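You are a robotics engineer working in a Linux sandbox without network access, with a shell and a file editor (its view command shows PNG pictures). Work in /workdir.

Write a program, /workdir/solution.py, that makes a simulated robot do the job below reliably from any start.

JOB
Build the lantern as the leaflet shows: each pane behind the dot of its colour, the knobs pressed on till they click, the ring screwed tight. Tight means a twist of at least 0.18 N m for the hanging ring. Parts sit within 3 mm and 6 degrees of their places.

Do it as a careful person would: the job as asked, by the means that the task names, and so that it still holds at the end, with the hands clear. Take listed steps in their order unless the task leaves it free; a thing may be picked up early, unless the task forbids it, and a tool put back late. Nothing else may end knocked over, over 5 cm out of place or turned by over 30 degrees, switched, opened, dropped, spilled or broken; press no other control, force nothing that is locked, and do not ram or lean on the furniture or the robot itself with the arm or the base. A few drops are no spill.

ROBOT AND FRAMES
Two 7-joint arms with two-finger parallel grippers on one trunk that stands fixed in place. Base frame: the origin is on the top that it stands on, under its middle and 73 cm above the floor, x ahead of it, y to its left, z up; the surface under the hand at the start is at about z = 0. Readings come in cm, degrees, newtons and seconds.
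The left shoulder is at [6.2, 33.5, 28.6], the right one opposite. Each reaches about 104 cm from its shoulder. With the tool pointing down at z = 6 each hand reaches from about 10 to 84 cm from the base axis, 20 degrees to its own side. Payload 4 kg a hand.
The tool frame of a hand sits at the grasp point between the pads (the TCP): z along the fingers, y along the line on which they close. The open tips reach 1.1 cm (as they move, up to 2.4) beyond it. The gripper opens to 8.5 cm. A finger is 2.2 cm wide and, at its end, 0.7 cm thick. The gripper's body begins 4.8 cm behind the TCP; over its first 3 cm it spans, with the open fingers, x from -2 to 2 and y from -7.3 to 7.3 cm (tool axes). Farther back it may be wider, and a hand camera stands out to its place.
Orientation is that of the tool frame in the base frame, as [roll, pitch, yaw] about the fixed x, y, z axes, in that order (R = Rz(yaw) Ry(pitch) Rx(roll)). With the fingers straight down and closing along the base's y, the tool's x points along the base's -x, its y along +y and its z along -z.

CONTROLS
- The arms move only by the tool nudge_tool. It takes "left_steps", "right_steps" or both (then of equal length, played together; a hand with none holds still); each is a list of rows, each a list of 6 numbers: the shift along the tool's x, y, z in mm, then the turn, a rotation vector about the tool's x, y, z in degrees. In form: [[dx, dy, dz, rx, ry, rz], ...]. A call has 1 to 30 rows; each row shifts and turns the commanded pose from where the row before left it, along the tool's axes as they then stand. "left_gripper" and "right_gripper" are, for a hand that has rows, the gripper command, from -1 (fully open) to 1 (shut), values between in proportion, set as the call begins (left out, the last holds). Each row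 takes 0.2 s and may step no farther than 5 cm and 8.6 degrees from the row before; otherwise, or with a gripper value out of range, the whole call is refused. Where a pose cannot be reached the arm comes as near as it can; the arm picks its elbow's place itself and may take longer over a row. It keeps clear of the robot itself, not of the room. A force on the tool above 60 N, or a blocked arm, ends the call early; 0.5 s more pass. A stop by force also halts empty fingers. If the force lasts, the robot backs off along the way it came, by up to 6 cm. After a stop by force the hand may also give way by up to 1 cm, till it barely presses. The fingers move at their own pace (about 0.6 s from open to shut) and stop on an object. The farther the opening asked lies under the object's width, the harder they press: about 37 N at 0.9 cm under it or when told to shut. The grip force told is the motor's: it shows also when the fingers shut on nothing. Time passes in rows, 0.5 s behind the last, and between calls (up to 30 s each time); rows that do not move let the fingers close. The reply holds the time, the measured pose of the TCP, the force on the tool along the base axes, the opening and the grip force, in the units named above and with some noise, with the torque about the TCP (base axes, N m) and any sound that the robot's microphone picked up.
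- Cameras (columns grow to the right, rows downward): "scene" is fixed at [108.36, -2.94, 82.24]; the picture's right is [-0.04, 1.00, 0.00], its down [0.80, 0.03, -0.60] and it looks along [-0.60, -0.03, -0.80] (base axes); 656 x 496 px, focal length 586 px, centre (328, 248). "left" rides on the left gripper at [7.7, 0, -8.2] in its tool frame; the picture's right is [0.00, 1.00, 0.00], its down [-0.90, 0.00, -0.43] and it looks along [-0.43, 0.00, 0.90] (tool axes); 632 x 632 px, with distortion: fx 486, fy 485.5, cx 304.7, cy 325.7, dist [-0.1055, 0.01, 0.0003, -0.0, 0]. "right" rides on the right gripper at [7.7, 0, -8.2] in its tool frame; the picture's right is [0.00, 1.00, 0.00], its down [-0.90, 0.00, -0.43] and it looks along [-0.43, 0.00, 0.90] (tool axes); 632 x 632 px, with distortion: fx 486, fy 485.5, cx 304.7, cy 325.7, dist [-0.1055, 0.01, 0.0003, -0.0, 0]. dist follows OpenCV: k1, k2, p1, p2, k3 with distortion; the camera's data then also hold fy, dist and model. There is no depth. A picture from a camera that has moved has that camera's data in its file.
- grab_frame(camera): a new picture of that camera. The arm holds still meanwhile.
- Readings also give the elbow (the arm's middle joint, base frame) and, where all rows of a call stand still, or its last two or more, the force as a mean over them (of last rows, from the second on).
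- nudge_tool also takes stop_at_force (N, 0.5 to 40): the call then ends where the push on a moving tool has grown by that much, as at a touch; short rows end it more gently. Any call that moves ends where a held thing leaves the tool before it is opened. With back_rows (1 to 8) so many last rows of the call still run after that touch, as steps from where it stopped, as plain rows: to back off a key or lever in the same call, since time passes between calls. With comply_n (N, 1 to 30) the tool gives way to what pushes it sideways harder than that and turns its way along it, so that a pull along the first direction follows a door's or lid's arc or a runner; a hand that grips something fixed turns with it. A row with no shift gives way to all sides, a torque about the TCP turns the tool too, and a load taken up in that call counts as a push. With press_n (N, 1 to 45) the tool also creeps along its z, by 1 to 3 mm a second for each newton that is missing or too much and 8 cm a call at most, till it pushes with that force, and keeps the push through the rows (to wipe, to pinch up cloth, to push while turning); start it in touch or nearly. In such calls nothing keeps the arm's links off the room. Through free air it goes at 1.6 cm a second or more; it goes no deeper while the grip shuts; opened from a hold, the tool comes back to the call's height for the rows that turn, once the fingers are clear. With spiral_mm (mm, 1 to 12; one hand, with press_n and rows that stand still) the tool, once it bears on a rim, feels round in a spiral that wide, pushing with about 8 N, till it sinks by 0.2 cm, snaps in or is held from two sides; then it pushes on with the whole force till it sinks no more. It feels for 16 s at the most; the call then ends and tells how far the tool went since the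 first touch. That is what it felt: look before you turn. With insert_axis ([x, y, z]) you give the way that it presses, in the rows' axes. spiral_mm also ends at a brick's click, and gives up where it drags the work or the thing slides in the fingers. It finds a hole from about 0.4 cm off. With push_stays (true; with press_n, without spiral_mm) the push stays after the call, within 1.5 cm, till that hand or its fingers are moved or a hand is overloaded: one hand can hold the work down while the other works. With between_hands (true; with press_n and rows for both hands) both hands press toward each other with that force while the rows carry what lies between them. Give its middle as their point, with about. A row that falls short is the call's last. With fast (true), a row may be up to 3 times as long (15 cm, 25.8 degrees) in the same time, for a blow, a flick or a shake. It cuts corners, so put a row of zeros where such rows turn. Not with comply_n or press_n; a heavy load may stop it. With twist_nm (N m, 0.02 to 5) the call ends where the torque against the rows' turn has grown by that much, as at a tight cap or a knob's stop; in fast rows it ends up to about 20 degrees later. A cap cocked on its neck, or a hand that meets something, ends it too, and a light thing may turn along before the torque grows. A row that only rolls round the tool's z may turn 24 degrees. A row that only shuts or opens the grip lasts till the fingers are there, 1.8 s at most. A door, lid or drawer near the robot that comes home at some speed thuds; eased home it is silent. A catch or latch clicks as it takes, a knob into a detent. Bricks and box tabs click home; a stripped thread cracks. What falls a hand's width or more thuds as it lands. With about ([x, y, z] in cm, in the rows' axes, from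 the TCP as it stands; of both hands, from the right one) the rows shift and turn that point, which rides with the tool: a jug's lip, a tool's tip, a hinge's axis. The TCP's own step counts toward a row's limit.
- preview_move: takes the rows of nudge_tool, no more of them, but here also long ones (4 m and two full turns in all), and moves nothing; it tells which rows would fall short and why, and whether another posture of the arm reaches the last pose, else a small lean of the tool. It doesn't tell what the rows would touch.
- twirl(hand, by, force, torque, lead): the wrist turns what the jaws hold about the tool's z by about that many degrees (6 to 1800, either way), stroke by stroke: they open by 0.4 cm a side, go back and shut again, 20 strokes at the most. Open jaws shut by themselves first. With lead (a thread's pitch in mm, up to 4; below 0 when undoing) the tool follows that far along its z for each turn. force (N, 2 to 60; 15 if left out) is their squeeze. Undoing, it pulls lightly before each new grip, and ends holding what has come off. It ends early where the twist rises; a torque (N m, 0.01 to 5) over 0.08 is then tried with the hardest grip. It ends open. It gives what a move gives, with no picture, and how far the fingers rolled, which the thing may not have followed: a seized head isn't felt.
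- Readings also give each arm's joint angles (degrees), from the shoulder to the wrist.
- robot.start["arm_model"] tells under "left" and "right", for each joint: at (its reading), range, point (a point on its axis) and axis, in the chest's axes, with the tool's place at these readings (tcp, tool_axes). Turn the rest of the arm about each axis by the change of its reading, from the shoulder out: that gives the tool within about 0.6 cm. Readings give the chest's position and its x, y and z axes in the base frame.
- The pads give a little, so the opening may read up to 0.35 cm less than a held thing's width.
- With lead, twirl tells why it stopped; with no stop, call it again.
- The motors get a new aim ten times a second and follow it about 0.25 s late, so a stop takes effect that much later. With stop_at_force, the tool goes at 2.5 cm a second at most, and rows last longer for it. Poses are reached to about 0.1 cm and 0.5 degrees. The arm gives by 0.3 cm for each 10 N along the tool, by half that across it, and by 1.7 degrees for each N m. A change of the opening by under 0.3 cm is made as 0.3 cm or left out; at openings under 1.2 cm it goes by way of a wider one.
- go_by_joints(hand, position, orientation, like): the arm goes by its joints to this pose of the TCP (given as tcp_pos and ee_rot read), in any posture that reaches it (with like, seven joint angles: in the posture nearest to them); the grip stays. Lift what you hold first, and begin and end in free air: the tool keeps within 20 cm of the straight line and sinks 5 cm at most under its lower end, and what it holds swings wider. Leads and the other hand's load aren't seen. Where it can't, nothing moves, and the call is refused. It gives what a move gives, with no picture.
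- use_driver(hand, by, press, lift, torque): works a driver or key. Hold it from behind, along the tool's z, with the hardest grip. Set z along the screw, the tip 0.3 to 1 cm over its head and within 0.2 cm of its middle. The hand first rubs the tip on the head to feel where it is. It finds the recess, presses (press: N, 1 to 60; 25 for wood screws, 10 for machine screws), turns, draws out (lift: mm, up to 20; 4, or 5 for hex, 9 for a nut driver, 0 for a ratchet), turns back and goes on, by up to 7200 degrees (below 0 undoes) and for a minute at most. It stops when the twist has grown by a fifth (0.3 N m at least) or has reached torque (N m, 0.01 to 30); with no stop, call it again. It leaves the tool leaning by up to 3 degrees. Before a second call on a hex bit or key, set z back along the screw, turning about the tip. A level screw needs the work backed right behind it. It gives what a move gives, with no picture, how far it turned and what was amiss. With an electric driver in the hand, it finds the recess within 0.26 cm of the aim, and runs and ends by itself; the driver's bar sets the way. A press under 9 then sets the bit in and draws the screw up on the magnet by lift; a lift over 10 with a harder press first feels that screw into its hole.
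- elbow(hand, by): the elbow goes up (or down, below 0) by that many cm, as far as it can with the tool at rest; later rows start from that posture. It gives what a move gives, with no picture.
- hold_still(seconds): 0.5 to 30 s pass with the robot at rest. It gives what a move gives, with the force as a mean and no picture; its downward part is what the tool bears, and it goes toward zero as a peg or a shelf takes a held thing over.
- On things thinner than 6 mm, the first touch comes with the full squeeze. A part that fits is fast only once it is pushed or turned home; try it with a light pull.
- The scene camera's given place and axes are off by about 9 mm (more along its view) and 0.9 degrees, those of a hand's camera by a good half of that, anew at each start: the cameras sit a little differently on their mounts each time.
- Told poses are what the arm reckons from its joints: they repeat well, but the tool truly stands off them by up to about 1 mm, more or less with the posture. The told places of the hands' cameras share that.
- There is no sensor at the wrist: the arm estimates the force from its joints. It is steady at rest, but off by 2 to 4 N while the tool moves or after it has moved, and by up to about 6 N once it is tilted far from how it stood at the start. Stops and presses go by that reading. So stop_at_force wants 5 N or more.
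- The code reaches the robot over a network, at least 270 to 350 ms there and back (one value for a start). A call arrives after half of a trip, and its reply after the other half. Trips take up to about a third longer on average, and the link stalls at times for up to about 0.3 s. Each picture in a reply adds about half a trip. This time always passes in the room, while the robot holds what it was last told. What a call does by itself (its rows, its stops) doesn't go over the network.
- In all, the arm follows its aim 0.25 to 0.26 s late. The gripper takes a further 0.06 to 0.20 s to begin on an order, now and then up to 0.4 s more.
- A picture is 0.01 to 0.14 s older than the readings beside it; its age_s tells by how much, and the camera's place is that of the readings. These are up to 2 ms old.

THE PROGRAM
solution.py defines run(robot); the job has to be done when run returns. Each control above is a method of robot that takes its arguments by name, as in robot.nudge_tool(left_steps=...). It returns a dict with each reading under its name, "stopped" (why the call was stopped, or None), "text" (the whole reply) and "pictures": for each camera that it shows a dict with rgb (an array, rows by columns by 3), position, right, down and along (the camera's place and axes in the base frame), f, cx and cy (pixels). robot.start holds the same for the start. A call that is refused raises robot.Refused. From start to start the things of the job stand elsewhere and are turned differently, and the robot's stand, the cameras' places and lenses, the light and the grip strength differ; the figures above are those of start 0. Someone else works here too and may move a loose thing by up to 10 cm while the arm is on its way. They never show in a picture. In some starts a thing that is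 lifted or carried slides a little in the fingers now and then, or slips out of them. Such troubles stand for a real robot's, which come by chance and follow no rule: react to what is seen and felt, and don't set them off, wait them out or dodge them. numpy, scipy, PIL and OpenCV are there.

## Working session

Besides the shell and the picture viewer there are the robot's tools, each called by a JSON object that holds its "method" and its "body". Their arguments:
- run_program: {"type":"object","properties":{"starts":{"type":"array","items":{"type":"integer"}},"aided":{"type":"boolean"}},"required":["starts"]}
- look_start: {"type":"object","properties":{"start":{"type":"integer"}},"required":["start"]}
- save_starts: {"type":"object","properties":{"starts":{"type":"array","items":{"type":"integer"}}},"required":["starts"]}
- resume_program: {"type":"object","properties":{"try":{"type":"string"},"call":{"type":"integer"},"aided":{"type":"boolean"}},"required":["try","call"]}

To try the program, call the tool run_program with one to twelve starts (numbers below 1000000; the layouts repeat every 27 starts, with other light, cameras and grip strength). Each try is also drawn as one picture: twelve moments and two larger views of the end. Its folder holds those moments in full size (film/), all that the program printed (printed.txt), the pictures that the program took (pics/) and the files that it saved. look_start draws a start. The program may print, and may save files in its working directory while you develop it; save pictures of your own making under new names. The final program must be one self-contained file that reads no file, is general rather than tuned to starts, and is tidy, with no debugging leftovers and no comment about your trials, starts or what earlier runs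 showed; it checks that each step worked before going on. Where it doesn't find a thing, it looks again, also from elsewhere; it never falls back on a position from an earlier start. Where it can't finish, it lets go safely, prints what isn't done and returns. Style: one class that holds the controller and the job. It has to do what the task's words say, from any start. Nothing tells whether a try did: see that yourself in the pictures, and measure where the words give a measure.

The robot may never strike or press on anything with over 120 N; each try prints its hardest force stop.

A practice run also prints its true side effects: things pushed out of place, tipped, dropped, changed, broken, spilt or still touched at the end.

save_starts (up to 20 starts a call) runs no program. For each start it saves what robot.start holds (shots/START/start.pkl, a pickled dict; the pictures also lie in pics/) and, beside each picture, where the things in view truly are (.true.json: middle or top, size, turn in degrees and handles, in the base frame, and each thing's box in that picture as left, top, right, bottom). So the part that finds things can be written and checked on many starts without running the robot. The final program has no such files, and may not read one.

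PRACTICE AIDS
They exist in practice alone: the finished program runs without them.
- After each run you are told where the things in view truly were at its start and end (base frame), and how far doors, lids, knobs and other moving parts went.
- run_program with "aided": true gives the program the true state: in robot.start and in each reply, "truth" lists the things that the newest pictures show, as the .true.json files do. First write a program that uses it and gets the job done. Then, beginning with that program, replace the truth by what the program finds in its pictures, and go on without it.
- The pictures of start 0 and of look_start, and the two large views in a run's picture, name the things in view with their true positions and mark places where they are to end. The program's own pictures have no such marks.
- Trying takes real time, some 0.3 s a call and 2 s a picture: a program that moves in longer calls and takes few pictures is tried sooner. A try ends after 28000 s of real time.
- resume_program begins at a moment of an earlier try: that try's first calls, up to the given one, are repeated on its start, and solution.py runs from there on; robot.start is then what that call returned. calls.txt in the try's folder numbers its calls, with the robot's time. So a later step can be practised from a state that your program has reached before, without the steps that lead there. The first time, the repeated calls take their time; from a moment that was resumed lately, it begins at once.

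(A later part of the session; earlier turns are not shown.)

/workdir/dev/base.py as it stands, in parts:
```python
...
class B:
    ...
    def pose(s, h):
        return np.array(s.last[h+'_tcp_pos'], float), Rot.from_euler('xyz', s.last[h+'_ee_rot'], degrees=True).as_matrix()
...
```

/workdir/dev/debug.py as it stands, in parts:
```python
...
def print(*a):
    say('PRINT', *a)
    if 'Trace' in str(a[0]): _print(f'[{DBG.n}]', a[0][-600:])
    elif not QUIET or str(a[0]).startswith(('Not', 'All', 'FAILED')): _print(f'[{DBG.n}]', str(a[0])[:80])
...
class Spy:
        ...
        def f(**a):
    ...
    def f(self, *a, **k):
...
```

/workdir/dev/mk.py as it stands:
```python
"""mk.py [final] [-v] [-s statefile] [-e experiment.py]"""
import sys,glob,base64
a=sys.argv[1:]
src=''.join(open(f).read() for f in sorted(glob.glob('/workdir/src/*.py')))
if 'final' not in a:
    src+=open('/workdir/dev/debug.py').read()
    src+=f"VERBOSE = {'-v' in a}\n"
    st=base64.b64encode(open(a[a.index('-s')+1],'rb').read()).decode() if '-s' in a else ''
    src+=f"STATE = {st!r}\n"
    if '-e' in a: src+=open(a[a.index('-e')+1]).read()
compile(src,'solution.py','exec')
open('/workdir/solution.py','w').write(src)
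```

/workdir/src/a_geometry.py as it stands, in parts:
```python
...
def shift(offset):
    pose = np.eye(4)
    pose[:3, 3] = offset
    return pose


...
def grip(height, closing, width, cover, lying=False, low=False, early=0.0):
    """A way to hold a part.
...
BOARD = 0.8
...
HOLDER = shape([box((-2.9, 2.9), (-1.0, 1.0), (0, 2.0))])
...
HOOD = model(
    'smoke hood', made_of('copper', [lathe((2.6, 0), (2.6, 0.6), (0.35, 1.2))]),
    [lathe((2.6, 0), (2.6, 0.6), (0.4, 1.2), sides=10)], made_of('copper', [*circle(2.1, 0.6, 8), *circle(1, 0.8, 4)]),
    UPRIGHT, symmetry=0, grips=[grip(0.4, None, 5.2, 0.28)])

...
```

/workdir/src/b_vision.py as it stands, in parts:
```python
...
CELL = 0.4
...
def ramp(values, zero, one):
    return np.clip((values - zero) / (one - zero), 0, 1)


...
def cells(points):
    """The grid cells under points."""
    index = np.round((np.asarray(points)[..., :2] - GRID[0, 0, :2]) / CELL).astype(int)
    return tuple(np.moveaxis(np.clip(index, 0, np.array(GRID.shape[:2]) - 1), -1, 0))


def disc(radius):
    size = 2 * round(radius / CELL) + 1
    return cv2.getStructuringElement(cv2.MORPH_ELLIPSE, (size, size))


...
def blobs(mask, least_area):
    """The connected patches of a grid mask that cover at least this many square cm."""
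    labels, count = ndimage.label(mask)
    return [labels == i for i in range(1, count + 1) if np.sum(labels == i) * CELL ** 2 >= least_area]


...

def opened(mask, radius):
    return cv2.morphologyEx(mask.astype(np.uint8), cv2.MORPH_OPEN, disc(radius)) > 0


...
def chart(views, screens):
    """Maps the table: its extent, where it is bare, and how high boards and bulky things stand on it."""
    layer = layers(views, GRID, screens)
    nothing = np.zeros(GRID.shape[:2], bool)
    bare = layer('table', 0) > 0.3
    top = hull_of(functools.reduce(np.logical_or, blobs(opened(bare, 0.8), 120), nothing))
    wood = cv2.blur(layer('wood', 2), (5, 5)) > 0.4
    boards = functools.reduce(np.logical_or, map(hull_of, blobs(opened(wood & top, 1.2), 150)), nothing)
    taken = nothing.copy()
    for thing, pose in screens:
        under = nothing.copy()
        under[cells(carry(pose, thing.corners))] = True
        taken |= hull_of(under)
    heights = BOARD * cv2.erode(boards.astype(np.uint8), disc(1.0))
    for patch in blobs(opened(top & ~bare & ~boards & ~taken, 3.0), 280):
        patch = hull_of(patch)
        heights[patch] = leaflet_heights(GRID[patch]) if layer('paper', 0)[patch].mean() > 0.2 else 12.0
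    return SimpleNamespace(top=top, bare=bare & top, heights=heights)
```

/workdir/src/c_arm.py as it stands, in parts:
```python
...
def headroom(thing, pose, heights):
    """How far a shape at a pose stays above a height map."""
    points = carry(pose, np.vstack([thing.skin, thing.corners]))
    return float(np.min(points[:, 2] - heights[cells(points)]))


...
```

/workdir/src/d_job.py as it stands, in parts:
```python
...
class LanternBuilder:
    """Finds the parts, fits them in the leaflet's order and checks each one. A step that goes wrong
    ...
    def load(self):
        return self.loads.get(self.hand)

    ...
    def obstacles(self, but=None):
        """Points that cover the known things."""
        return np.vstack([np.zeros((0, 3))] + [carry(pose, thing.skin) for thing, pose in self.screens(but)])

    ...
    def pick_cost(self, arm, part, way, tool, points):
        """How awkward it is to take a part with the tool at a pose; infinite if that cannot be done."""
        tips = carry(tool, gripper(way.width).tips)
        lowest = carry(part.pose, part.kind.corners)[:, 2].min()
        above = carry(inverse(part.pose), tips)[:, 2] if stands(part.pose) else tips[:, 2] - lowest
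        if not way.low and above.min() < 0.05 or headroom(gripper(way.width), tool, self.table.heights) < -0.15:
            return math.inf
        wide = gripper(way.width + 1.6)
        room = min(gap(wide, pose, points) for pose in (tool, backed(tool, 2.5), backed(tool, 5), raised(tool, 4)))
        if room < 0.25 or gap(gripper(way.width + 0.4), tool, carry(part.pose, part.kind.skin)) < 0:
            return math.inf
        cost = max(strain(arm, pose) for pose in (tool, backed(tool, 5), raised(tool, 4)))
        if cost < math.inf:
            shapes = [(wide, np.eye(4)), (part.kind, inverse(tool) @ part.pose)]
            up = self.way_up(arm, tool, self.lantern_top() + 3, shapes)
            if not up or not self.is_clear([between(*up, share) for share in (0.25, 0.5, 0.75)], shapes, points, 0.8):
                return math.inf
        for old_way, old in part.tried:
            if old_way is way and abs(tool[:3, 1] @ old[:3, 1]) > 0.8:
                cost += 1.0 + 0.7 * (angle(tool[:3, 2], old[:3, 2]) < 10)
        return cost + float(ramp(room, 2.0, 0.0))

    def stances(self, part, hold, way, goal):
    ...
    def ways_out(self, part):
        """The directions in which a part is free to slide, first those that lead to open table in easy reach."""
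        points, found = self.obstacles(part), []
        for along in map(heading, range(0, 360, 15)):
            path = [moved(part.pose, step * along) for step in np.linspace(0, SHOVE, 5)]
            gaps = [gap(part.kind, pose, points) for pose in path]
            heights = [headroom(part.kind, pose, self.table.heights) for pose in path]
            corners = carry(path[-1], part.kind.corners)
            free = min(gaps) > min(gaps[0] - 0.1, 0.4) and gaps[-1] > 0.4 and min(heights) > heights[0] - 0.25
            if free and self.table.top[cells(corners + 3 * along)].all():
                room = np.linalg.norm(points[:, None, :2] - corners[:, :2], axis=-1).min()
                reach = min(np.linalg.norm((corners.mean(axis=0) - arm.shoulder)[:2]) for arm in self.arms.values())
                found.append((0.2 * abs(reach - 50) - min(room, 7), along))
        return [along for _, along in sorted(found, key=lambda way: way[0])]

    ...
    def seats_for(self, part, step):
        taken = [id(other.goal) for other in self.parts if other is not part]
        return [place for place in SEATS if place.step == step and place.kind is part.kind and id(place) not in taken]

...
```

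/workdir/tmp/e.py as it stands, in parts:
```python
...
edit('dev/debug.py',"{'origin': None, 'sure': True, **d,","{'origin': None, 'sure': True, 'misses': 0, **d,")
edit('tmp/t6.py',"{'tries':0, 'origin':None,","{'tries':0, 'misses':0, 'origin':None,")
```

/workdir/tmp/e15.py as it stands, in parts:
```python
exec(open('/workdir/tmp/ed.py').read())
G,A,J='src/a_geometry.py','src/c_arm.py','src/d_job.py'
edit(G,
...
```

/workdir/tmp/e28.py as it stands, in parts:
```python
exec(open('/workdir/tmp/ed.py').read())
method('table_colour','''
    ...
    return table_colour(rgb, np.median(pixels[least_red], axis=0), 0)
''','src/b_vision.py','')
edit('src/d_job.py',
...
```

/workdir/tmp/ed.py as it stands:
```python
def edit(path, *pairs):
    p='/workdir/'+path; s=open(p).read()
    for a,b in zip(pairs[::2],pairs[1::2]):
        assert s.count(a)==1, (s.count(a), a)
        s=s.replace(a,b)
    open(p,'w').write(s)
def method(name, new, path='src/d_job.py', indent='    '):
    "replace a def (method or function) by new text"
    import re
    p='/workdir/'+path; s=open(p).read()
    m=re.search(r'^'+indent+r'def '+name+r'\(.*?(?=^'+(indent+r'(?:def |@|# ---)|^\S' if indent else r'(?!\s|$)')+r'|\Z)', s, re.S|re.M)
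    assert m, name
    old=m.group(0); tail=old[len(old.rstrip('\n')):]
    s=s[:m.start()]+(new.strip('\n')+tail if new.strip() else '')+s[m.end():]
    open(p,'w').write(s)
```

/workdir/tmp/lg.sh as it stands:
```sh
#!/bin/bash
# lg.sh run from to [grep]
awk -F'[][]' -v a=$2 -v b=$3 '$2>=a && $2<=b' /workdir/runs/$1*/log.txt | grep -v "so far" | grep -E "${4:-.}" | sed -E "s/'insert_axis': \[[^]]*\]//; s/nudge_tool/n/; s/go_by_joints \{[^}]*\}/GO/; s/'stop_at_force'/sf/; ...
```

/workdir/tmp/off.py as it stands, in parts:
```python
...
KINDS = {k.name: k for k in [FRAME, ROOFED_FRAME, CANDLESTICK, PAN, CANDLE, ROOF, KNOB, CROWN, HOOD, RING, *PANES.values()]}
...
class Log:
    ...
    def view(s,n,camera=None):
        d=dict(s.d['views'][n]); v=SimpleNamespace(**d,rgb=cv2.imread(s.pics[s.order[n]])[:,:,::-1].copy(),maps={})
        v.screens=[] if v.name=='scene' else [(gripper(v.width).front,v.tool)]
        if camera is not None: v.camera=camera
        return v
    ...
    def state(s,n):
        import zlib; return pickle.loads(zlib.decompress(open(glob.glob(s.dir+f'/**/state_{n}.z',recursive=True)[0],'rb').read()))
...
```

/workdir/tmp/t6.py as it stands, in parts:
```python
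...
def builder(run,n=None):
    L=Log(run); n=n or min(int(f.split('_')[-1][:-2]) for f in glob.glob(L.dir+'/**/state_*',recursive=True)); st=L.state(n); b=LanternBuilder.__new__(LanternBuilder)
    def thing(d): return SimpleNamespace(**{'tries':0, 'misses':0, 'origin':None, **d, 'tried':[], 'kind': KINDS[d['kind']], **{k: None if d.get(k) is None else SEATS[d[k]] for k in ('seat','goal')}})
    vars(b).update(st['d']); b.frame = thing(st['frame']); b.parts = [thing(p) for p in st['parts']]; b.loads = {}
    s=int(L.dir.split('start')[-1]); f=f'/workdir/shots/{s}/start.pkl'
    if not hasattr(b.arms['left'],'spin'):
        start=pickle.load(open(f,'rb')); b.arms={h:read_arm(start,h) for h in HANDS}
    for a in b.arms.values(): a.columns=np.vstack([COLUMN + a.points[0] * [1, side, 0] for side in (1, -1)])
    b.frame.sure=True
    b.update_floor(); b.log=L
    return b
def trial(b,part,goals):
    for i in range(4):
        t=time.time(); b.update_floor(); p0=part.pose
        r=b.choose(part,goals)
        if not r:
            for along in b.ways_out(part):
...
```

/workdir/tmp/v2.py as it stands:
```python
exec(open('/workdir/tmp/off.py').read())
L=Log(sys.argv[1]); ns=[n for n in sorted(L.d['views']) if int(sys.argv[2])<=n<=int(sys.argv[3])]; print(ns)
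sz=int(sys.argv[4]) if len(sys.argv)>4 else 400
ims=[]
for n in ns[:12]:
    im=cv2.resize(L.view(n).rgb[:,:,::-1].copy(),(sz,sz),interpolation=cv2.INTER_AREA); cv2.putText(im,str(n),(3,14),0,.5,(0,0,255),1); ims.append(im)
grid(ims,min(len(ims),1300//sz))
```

```bash
cd /workdir && grep -nE "= shove" runs/026_start124/log.txt | cut -c1-80; W=150 tmp/lg.sh 026_start124 590 700 '= (shove|spot|take)|PRINT|FORCE'; cat > tmp/e29.py <<'EOF'
exec(open('/workdir/tmp/ed.py').read())
edit('src/b_vision.py',
'''def opened(mask, radius):''',
'''def rectangle_round(mask):
    corners = cv2.boxPoints(cv2.minAreaRect(cv2.findNonZero(mask.astype(np.uint8))))
    return cv2.fillConvexPoly(np.zeros(mask.shape, np.uint8), corners.round().astype(np.int32), 1) > 0


def opened(mask, radius):''',
'''    """Maps the table: its extent, where it is bare, and how high boards and bulky things stand on it."""''',
'''    """Maps the table: its extent, where it is bare, how high boards and bulky things surely stand on it,
    and how high the boards do if their edges are taken generously."""''',
'''    boards = functools.reduce(np.logical_or, map(hull_of, blobs(opened(wood & top, 1.2), 150)), nothing)
''',
'''    patches = blobs(opened(wood & top, 1.2), 150)
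    boards, rectangles = (functools.reduce(np.logical_or, map(fill, patches), nothing)
                          for fill in (hull_of, rectangle_round))
''',
'''    return SimpleNamespace(top=top, bare=bare & top, heights=heights)''',
'''    return SimpleNamespace(top=top, bare=bare & top, heights=heights,
                           boards=BOARD * cv2.dilate(rectangles.astype(np.uint8), disc(0.4)))''')
edit('src/d_job.py',
'''        return cost + float(ramp(room, 2.0, 0.0))
''',
'''        return cost + float(ramp(room, 2.0, 0.0)) + 2.5 * (headroom(wide, tool, self.table.boards) < -0.3)
''',
'''                found.append((0.2 * abs(reach - 50) - min(room, 7), along))
''',
'''                brushes = min(headroom(part.kind, pose, self.table.boards) for pose in path[2:]) < -0.3
                found.append((0.2 * abs(reach - 50) - min(room, 7) + 2 * brushes, along))
''')
EOF
python3 tmp/e29.py; grep -n "def headroom" -A5 src/c_arm.py
```

```text
943:[623]  = shove smoke hood  [0.7s cpu, sim 1723.8, real 2798]
971:[645]  = shove smoke hood  [0.8s cpu, sim 1811.3, real 2893]
[605] = take crown width 4.23 hold [ 0.14 -0. 2.62] 
[613] n {sf: 7.0} t 1688.0 [46.08 -2.94 20.5] [180.0 14.9 174.4] F [-1.1 0.3 1.4] T [0.07 -0.01 -0.01] w 4.23 stopped in row 14 (left hand): FORCE
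[622] n {sf: 9} t 1722.4 [22.71 43.42 2.54] [180.0 39.9 74.9] F [1.5 -0.7 4.1] T [0.5 0.21 -0.3] w 0.0 stopped in row 3 (left hand): FORCE
[623] = shove smoke hood 
[636] = spot smoke hood True (26.02 40.77 0.57 tilt 12.3 yaw 2.9 ax 152) q 0.87 
[645] = shove smoke hood 
[660] = spot smoke hood True (32.48 38.81 0.03 tilt 0.0 yaw -19.0 ax -71) q 0.80 
[674] = take smoke hood width 5.15 hold [ 0.75 -0. 2.47] 
[682] n {sf: 7.0} t 1927.2 [46.69 -3.2 22.83] [179.4 15.1 106.7] F [-0.8 0.0 0.5] T [0.16 0.03 -0.04] w 5.15 stopped in row 13 (left hand): FORCE
[699] = take ring width 0.55 hold [-0.01 -0.01 4.59] 
104:def headroom(thing, pose, heights):
105-    """How far a shape at a pose stays above a height map."""
106-    points = carry(pose, np.vstack([thing.skin, thing.corners]))
107-    return float(np.min(points[:, 2] - heights[cells(points)]))
108-
109-
```

```bash
cd /workdir && cat > tmp/e30.py <<'EOF'
exec(open('/workdir/tmp/ed.py').read())
edit('src/a_geometry.py',"grips=[grip(0.4, None, 5.2, 0.28)])","grips=[grip(0.4, None, 5.2, 0.28), grip(0.5, None, 5.2, 0.25)])")
edit('tmp/t6.py',"    b.frame.sure=True\n","""    b.frame.sure=True
    if not hasattr(b.table,'boards'):
        b.table.boards=np.minimum(b.table.heights,BOARD)
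        if L.pics:
            s0=L.state(min(int(f.split('_')[-1][:-2]) for f in glob.glob(L.dir+'/state_*.z'))); views=[L.view(m) for m in sorted(L.d['views'])[:len(b.lookouts)+1]]
            for v in views: v.camera=v.told@b.mounts[v.name]
            b.table=chart(views,[(KINDS[p['kind']],p['pose']) for p in s0['parts']+[s0['frame']] if p['pose'] is not None]+[(HOLDER,p) for p in s0['d']['holders']])
""")
EOF
python3 tmp/e30.py; python3 tmp/t6.py "[8,9]" 026_start124 026_start125 026_start128 026_start132 026_start148 026_start126 026_start129 023_start10 024_start109 2>&1 | cut -c1-190; python3 tmp/v2.py 026_start124 627 660 300
```

```text
== 026_start124
crown [29.93 25.39  0.79] tilt 0.0 yaw 25.0 ax -109 cost 2.12 (place 0.88) left h 0.65 w 4.24 aside -0.00 lean 15->15 to seat  3.9s
smoke hood [25.88 40.97  0.13] tilt 8.9 yaw -2.3 ax 158 cost 2.95 (place 0.48) left h 0.5 w 5.2 aside 0.75 lean 24->30 to seat  1.5s
== 026_start125
crown [31.74 25.78  0.79] tilt 0.0 yaw 1.3 ax -153 cost 1.99 (place 0.87) left h 0.65 w 4.24 aside -0.00 lean 15->15 to seat  2.5s
smoke hood [20.66 40.03 -0.  ] tilt 0.0 yaw -8.8 ax -26 cost 3.09 (place 0.48) left h 0.5 w 5.2 aside 0.75 lean 30->30 to seat  2.6s
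== 026_start128
crown [32.42 29.99  0.8 ] tilt 0.0 yaw -0.8 ax -133 cost 2.00 (place 0.87) left h 0.65 w 4.24 aside -0.00 lean 15->15 to seat  3.7s
smoke hood [24.48 38.51  0.57] tilt 9.2 yaw -4.1 ax 138 cost 3.00 (place 0.48) left h 0.5 w 5.2 aside 0.75 lean 28->30 to seat  2.5s
== 026_start132
crown [23.94 39.91 -0.01] tilt 0.0 yaw 6.7 ax -91 cost 3.04 (place 1.04) left h 0.65 w 4.24 aside 0.75 lean 30->30 to seat  4.7s
smoke hood [30.48 23.29  0.8 ] tilt 0.0 yaw -2.5 ax 105 cost 1.88 (place 0.30) left h 0.5 w 5.2 aside 0.40 lean 15->15 to seat  3.6s
== 026_start148
crown [26.64 24.39  0.8 ] tilt 0.0 yaw -2.9 ax -50 cost 2.42 (place 0.88) left h 0.65 w 4.24 aside 0.00 lean 15->15 to seat  3.5s
smoke hood [21.42 29.07  0.81] tilt 0.0 yaw -7.2 ax 24 cost 3.12 (place 0.48) left h 0.5 w 5.2 aside 0.75 lean 30->30 to seat  2.4s
== 026_start126
crown [32.86 25.7   0.78] tilt 0.0 yaw 1.2 ax -110 cost 1.95 (place 0.88) left h 0.65 w 4.24 aside -0.00 lean 15->15 to seat  3.7s
smoke hood [23.6  36.91  0.49] tilt 9.8 yaw -2.3 ax 132 cost 3.10 (place 0.48) left h 0.5 w 5.2 aside 0.75 lean 29->30 to seat  2.4s
== 026_start129
crown [35.37 25.1   0.82] tilt 0.0 yaw 6.9 ax -130 cost 1.88 (place 0.88) left h 0.65 w 4.24 aside 0.00 lean 15->15 to seat  4.2s
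smoke hood [26.52 36.01  0.64] tilt 11.8 yaw 2.6 ax 130 cost 2.94 (place 0.48) left h 0.5 w 5.2 aside 0.75 lean 30->30 to seat  2.2s
== 023_start10
crown [31.7  25.31  0.81] tilt 0.0 yaw 23.4 ax -122 cost 1.98 (place 0.87) left h 0.65 w 4.24 aside -0.00 lean 15->15 to seat  2.7s
smoke hood [20.16 40.46  0.01] tilt 0.0 yaw 7.7 ax 30 cost 3.11 (place 0.48) left h 0.5 w 5.2 aside 0.75 lean 30->30 to seat  2.3s
== 024_start109
crown [18.36 38.53 -0.04] tilt 0.0 yaw 1.2 ax -87 cost 3.45 (place 1.04) left h 0.65 w 4.24 aside 0.75 lean 30->30 to seat  3.4s
smoke hood [32.58 32.28  0.79] tilt 0.0 yaw 3.6 ax 6 cost 1.86 (place 0.30) left h 0.5 w 5.2 aside 0.40 lean 15->15 to seat  3.1s
[628, 632, 636, 652, 656, 660]
```

View /workdir/tmp/s.png

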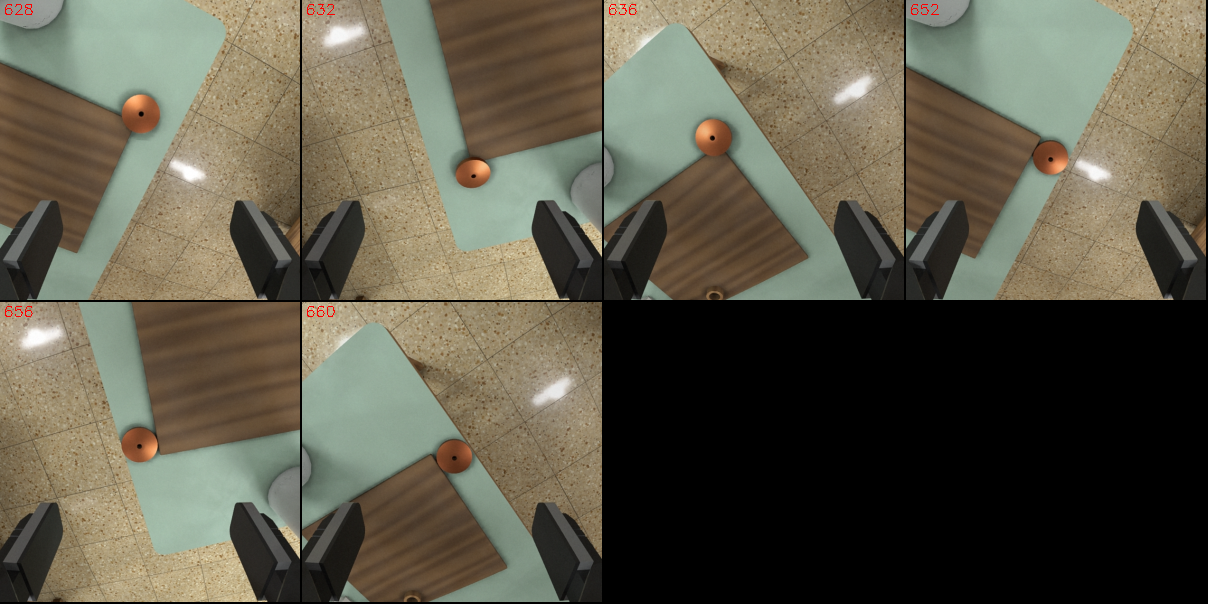

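```bash
cd /workdir && cat > tmp/e31.py <<'EOF'
exec(open('/workdir/tmp/ed.py').read())
edit('src/d_job.py',
'''        points, found = self.obstacles(part), []
        for along in map(heading''',
'''        points, inland, found = self.obstacles(part), ndimage.distance_transform_edt(self.table.top) * CELL, []
        for along in map(heading''',
'''            if free and self.table.top[cells(corners + 3 * along)].all():
                room = np.linalg.norm(points[:, None, :2] - corners[:, :2], axis=-1).min()
''',
'''            if free and (margin := inland[cells(corners + 1.5 * along)].min()) > 1.5:
                room = min(np.linalg.norm(points[:, None, :2] - corners[:, :2], axis=-1).min(), margin + 2, 7)
''',
"- min(room, 7) + 2 * brushes","- room + 2 * brushes")
EOF
python3 tmp/e31.py; cat > tmp/t29.py <<'EOF'
exec(open('/workdir/tmp/t6.py').read().split("if __name__")[0])
b=builder('026_start128',616)
hood=[p for p in b.parts if p.kind is HOOD][0]
for xy in ((20.7,40.2),(27.2,40.1),(17,42),(19,45),(22,45),(16,38),(32.5,38.8),(14,28),(10,22),(13,42)):
    hood.pose=shift([*xy,0]); hood.pose[2,3]=b.table.heights[cells(hood.pose[:3,3])]; trial(b,hood,b.seats_for(hood,9))
EOF
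python3 tmp/t29.py | cut -c1-200; python3 dev/mk.py -v; python3 tmp/mock.py 026_start127 2>&1 | tail -4; awk 'length>120 {print FILENAME":"FNR": "length}' src/*.py
```

```text
smoke hood [20.7 40.2  0. ] tilt 0.0 yaw 0.0 ax 0 cost 3.08 (place 0.48) left h 0.5 w 5.2 aside 0.75 lean 30->30 to seat  2.5s
smoke hood [27.2 40.1  0. ] tilt 0.0 yaw 0.0 ax 0 cost 2.64 (place 0.30) left h 0.5 w 5.2 aside 0.40 lean 15->15 to seat  2.6s
smoke hood [17. 42.  0.] tilt 0.0 yaw 0.0 ax 0 cost 3.31 (place 0.48) left h 0.5 w 5.2 aside 0.75 lean 30->30 to seat  2.1s
smoke hood [19. 45.  0.] tilt 0.0 yaw 0.0 ax 0 cost 2.98 (place 0.48) left h 0.5 w 5.2 aside 0.75 lean 30->30 to seat  2.4s
smoke hood [22. 45.  0.] tilt 0.0 yaw 0.0 ax 0 cost 2.77 (place 0.30) left h 0.5 w 5.2 aside 0.40 lean 15->15 to seat  2.7s
smoke hood [16. 38.  0.] tilt 0.0 yaw 0.0 ax 0 SHOVE -75 left cost 1.92 [16.35 42.65  2.67] tilt 140.0 yaw 15.0 ax -165 14.1s
  smoke hood [17.42 32.69  0.  ] tilt 0.0 yaw 0.0 ax 0 FAIL 9.4s
smoke hood [32.5 38.8  0. ] tilt 0.0 yaw 0.0 ax 0 cost 1.84 (place 0.30) left h 0.5 w 5.2 aside 0.40 lean 15->15 to seat  2.7s
smoke hood [14. 28.  0.] tilt 0.0 yaw 0.0 ax 0 FAIL 11.4s
smoke hood [10. 22.  0.] tilt 0.0 yaw 0.0 ax 0 SHOVE 15 left cost 4.33 [ 6.24 19.39  2.67] tilt 140.0 yaw -75.0 ax 105 8.3s
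  smoke hood [15.31 23.42  0.  ] tilt 0.0 yaw 0.0 ax 0 FAIL 8.8s
smoke hood [13. 42.  0.] tilt 0.0 yaw 0.0 ax 0 SHOVE -30 left cost 1.89 [ 9.97 45.53  2.67] tilt 140.0 yaw 60.0 ax -120 10.6s
  smoke hood [17.76 39.25  0.  ] tilt 0.0 yaw 0.0 ax 0 cost 3.42 (place 0.48) left h 0.5 w 5.2 aside 0.75 lean 30->30 to seat  2.5s
crown True 415 904
smoke hood True 435 949
ring True 528 1206
All parts are fitted.
```

```bash
cd /workdir && cp -r src tmp/src_bak_027 && python3 dev/mk.py -v && python3 - <<'EOF'
import pickle,os
os.chdir('/workdir/tmp')
exec(open('/workdir/tmp/off.py').read())
r=SimpleNamespace(start=pickle.load(open('/workdir/shots/130/start.pkl','rb')))
b=LanternBuilder(r); print(b.tints,b.gains['left'].dtype)
EOF
```

```text
{'left': array([132., 151., 142.], dtype=float32), 'right': array([146., 148., 127.], dtype=float32), 'scene': array([140., 157., 144.], dtype=float32)} float32
```

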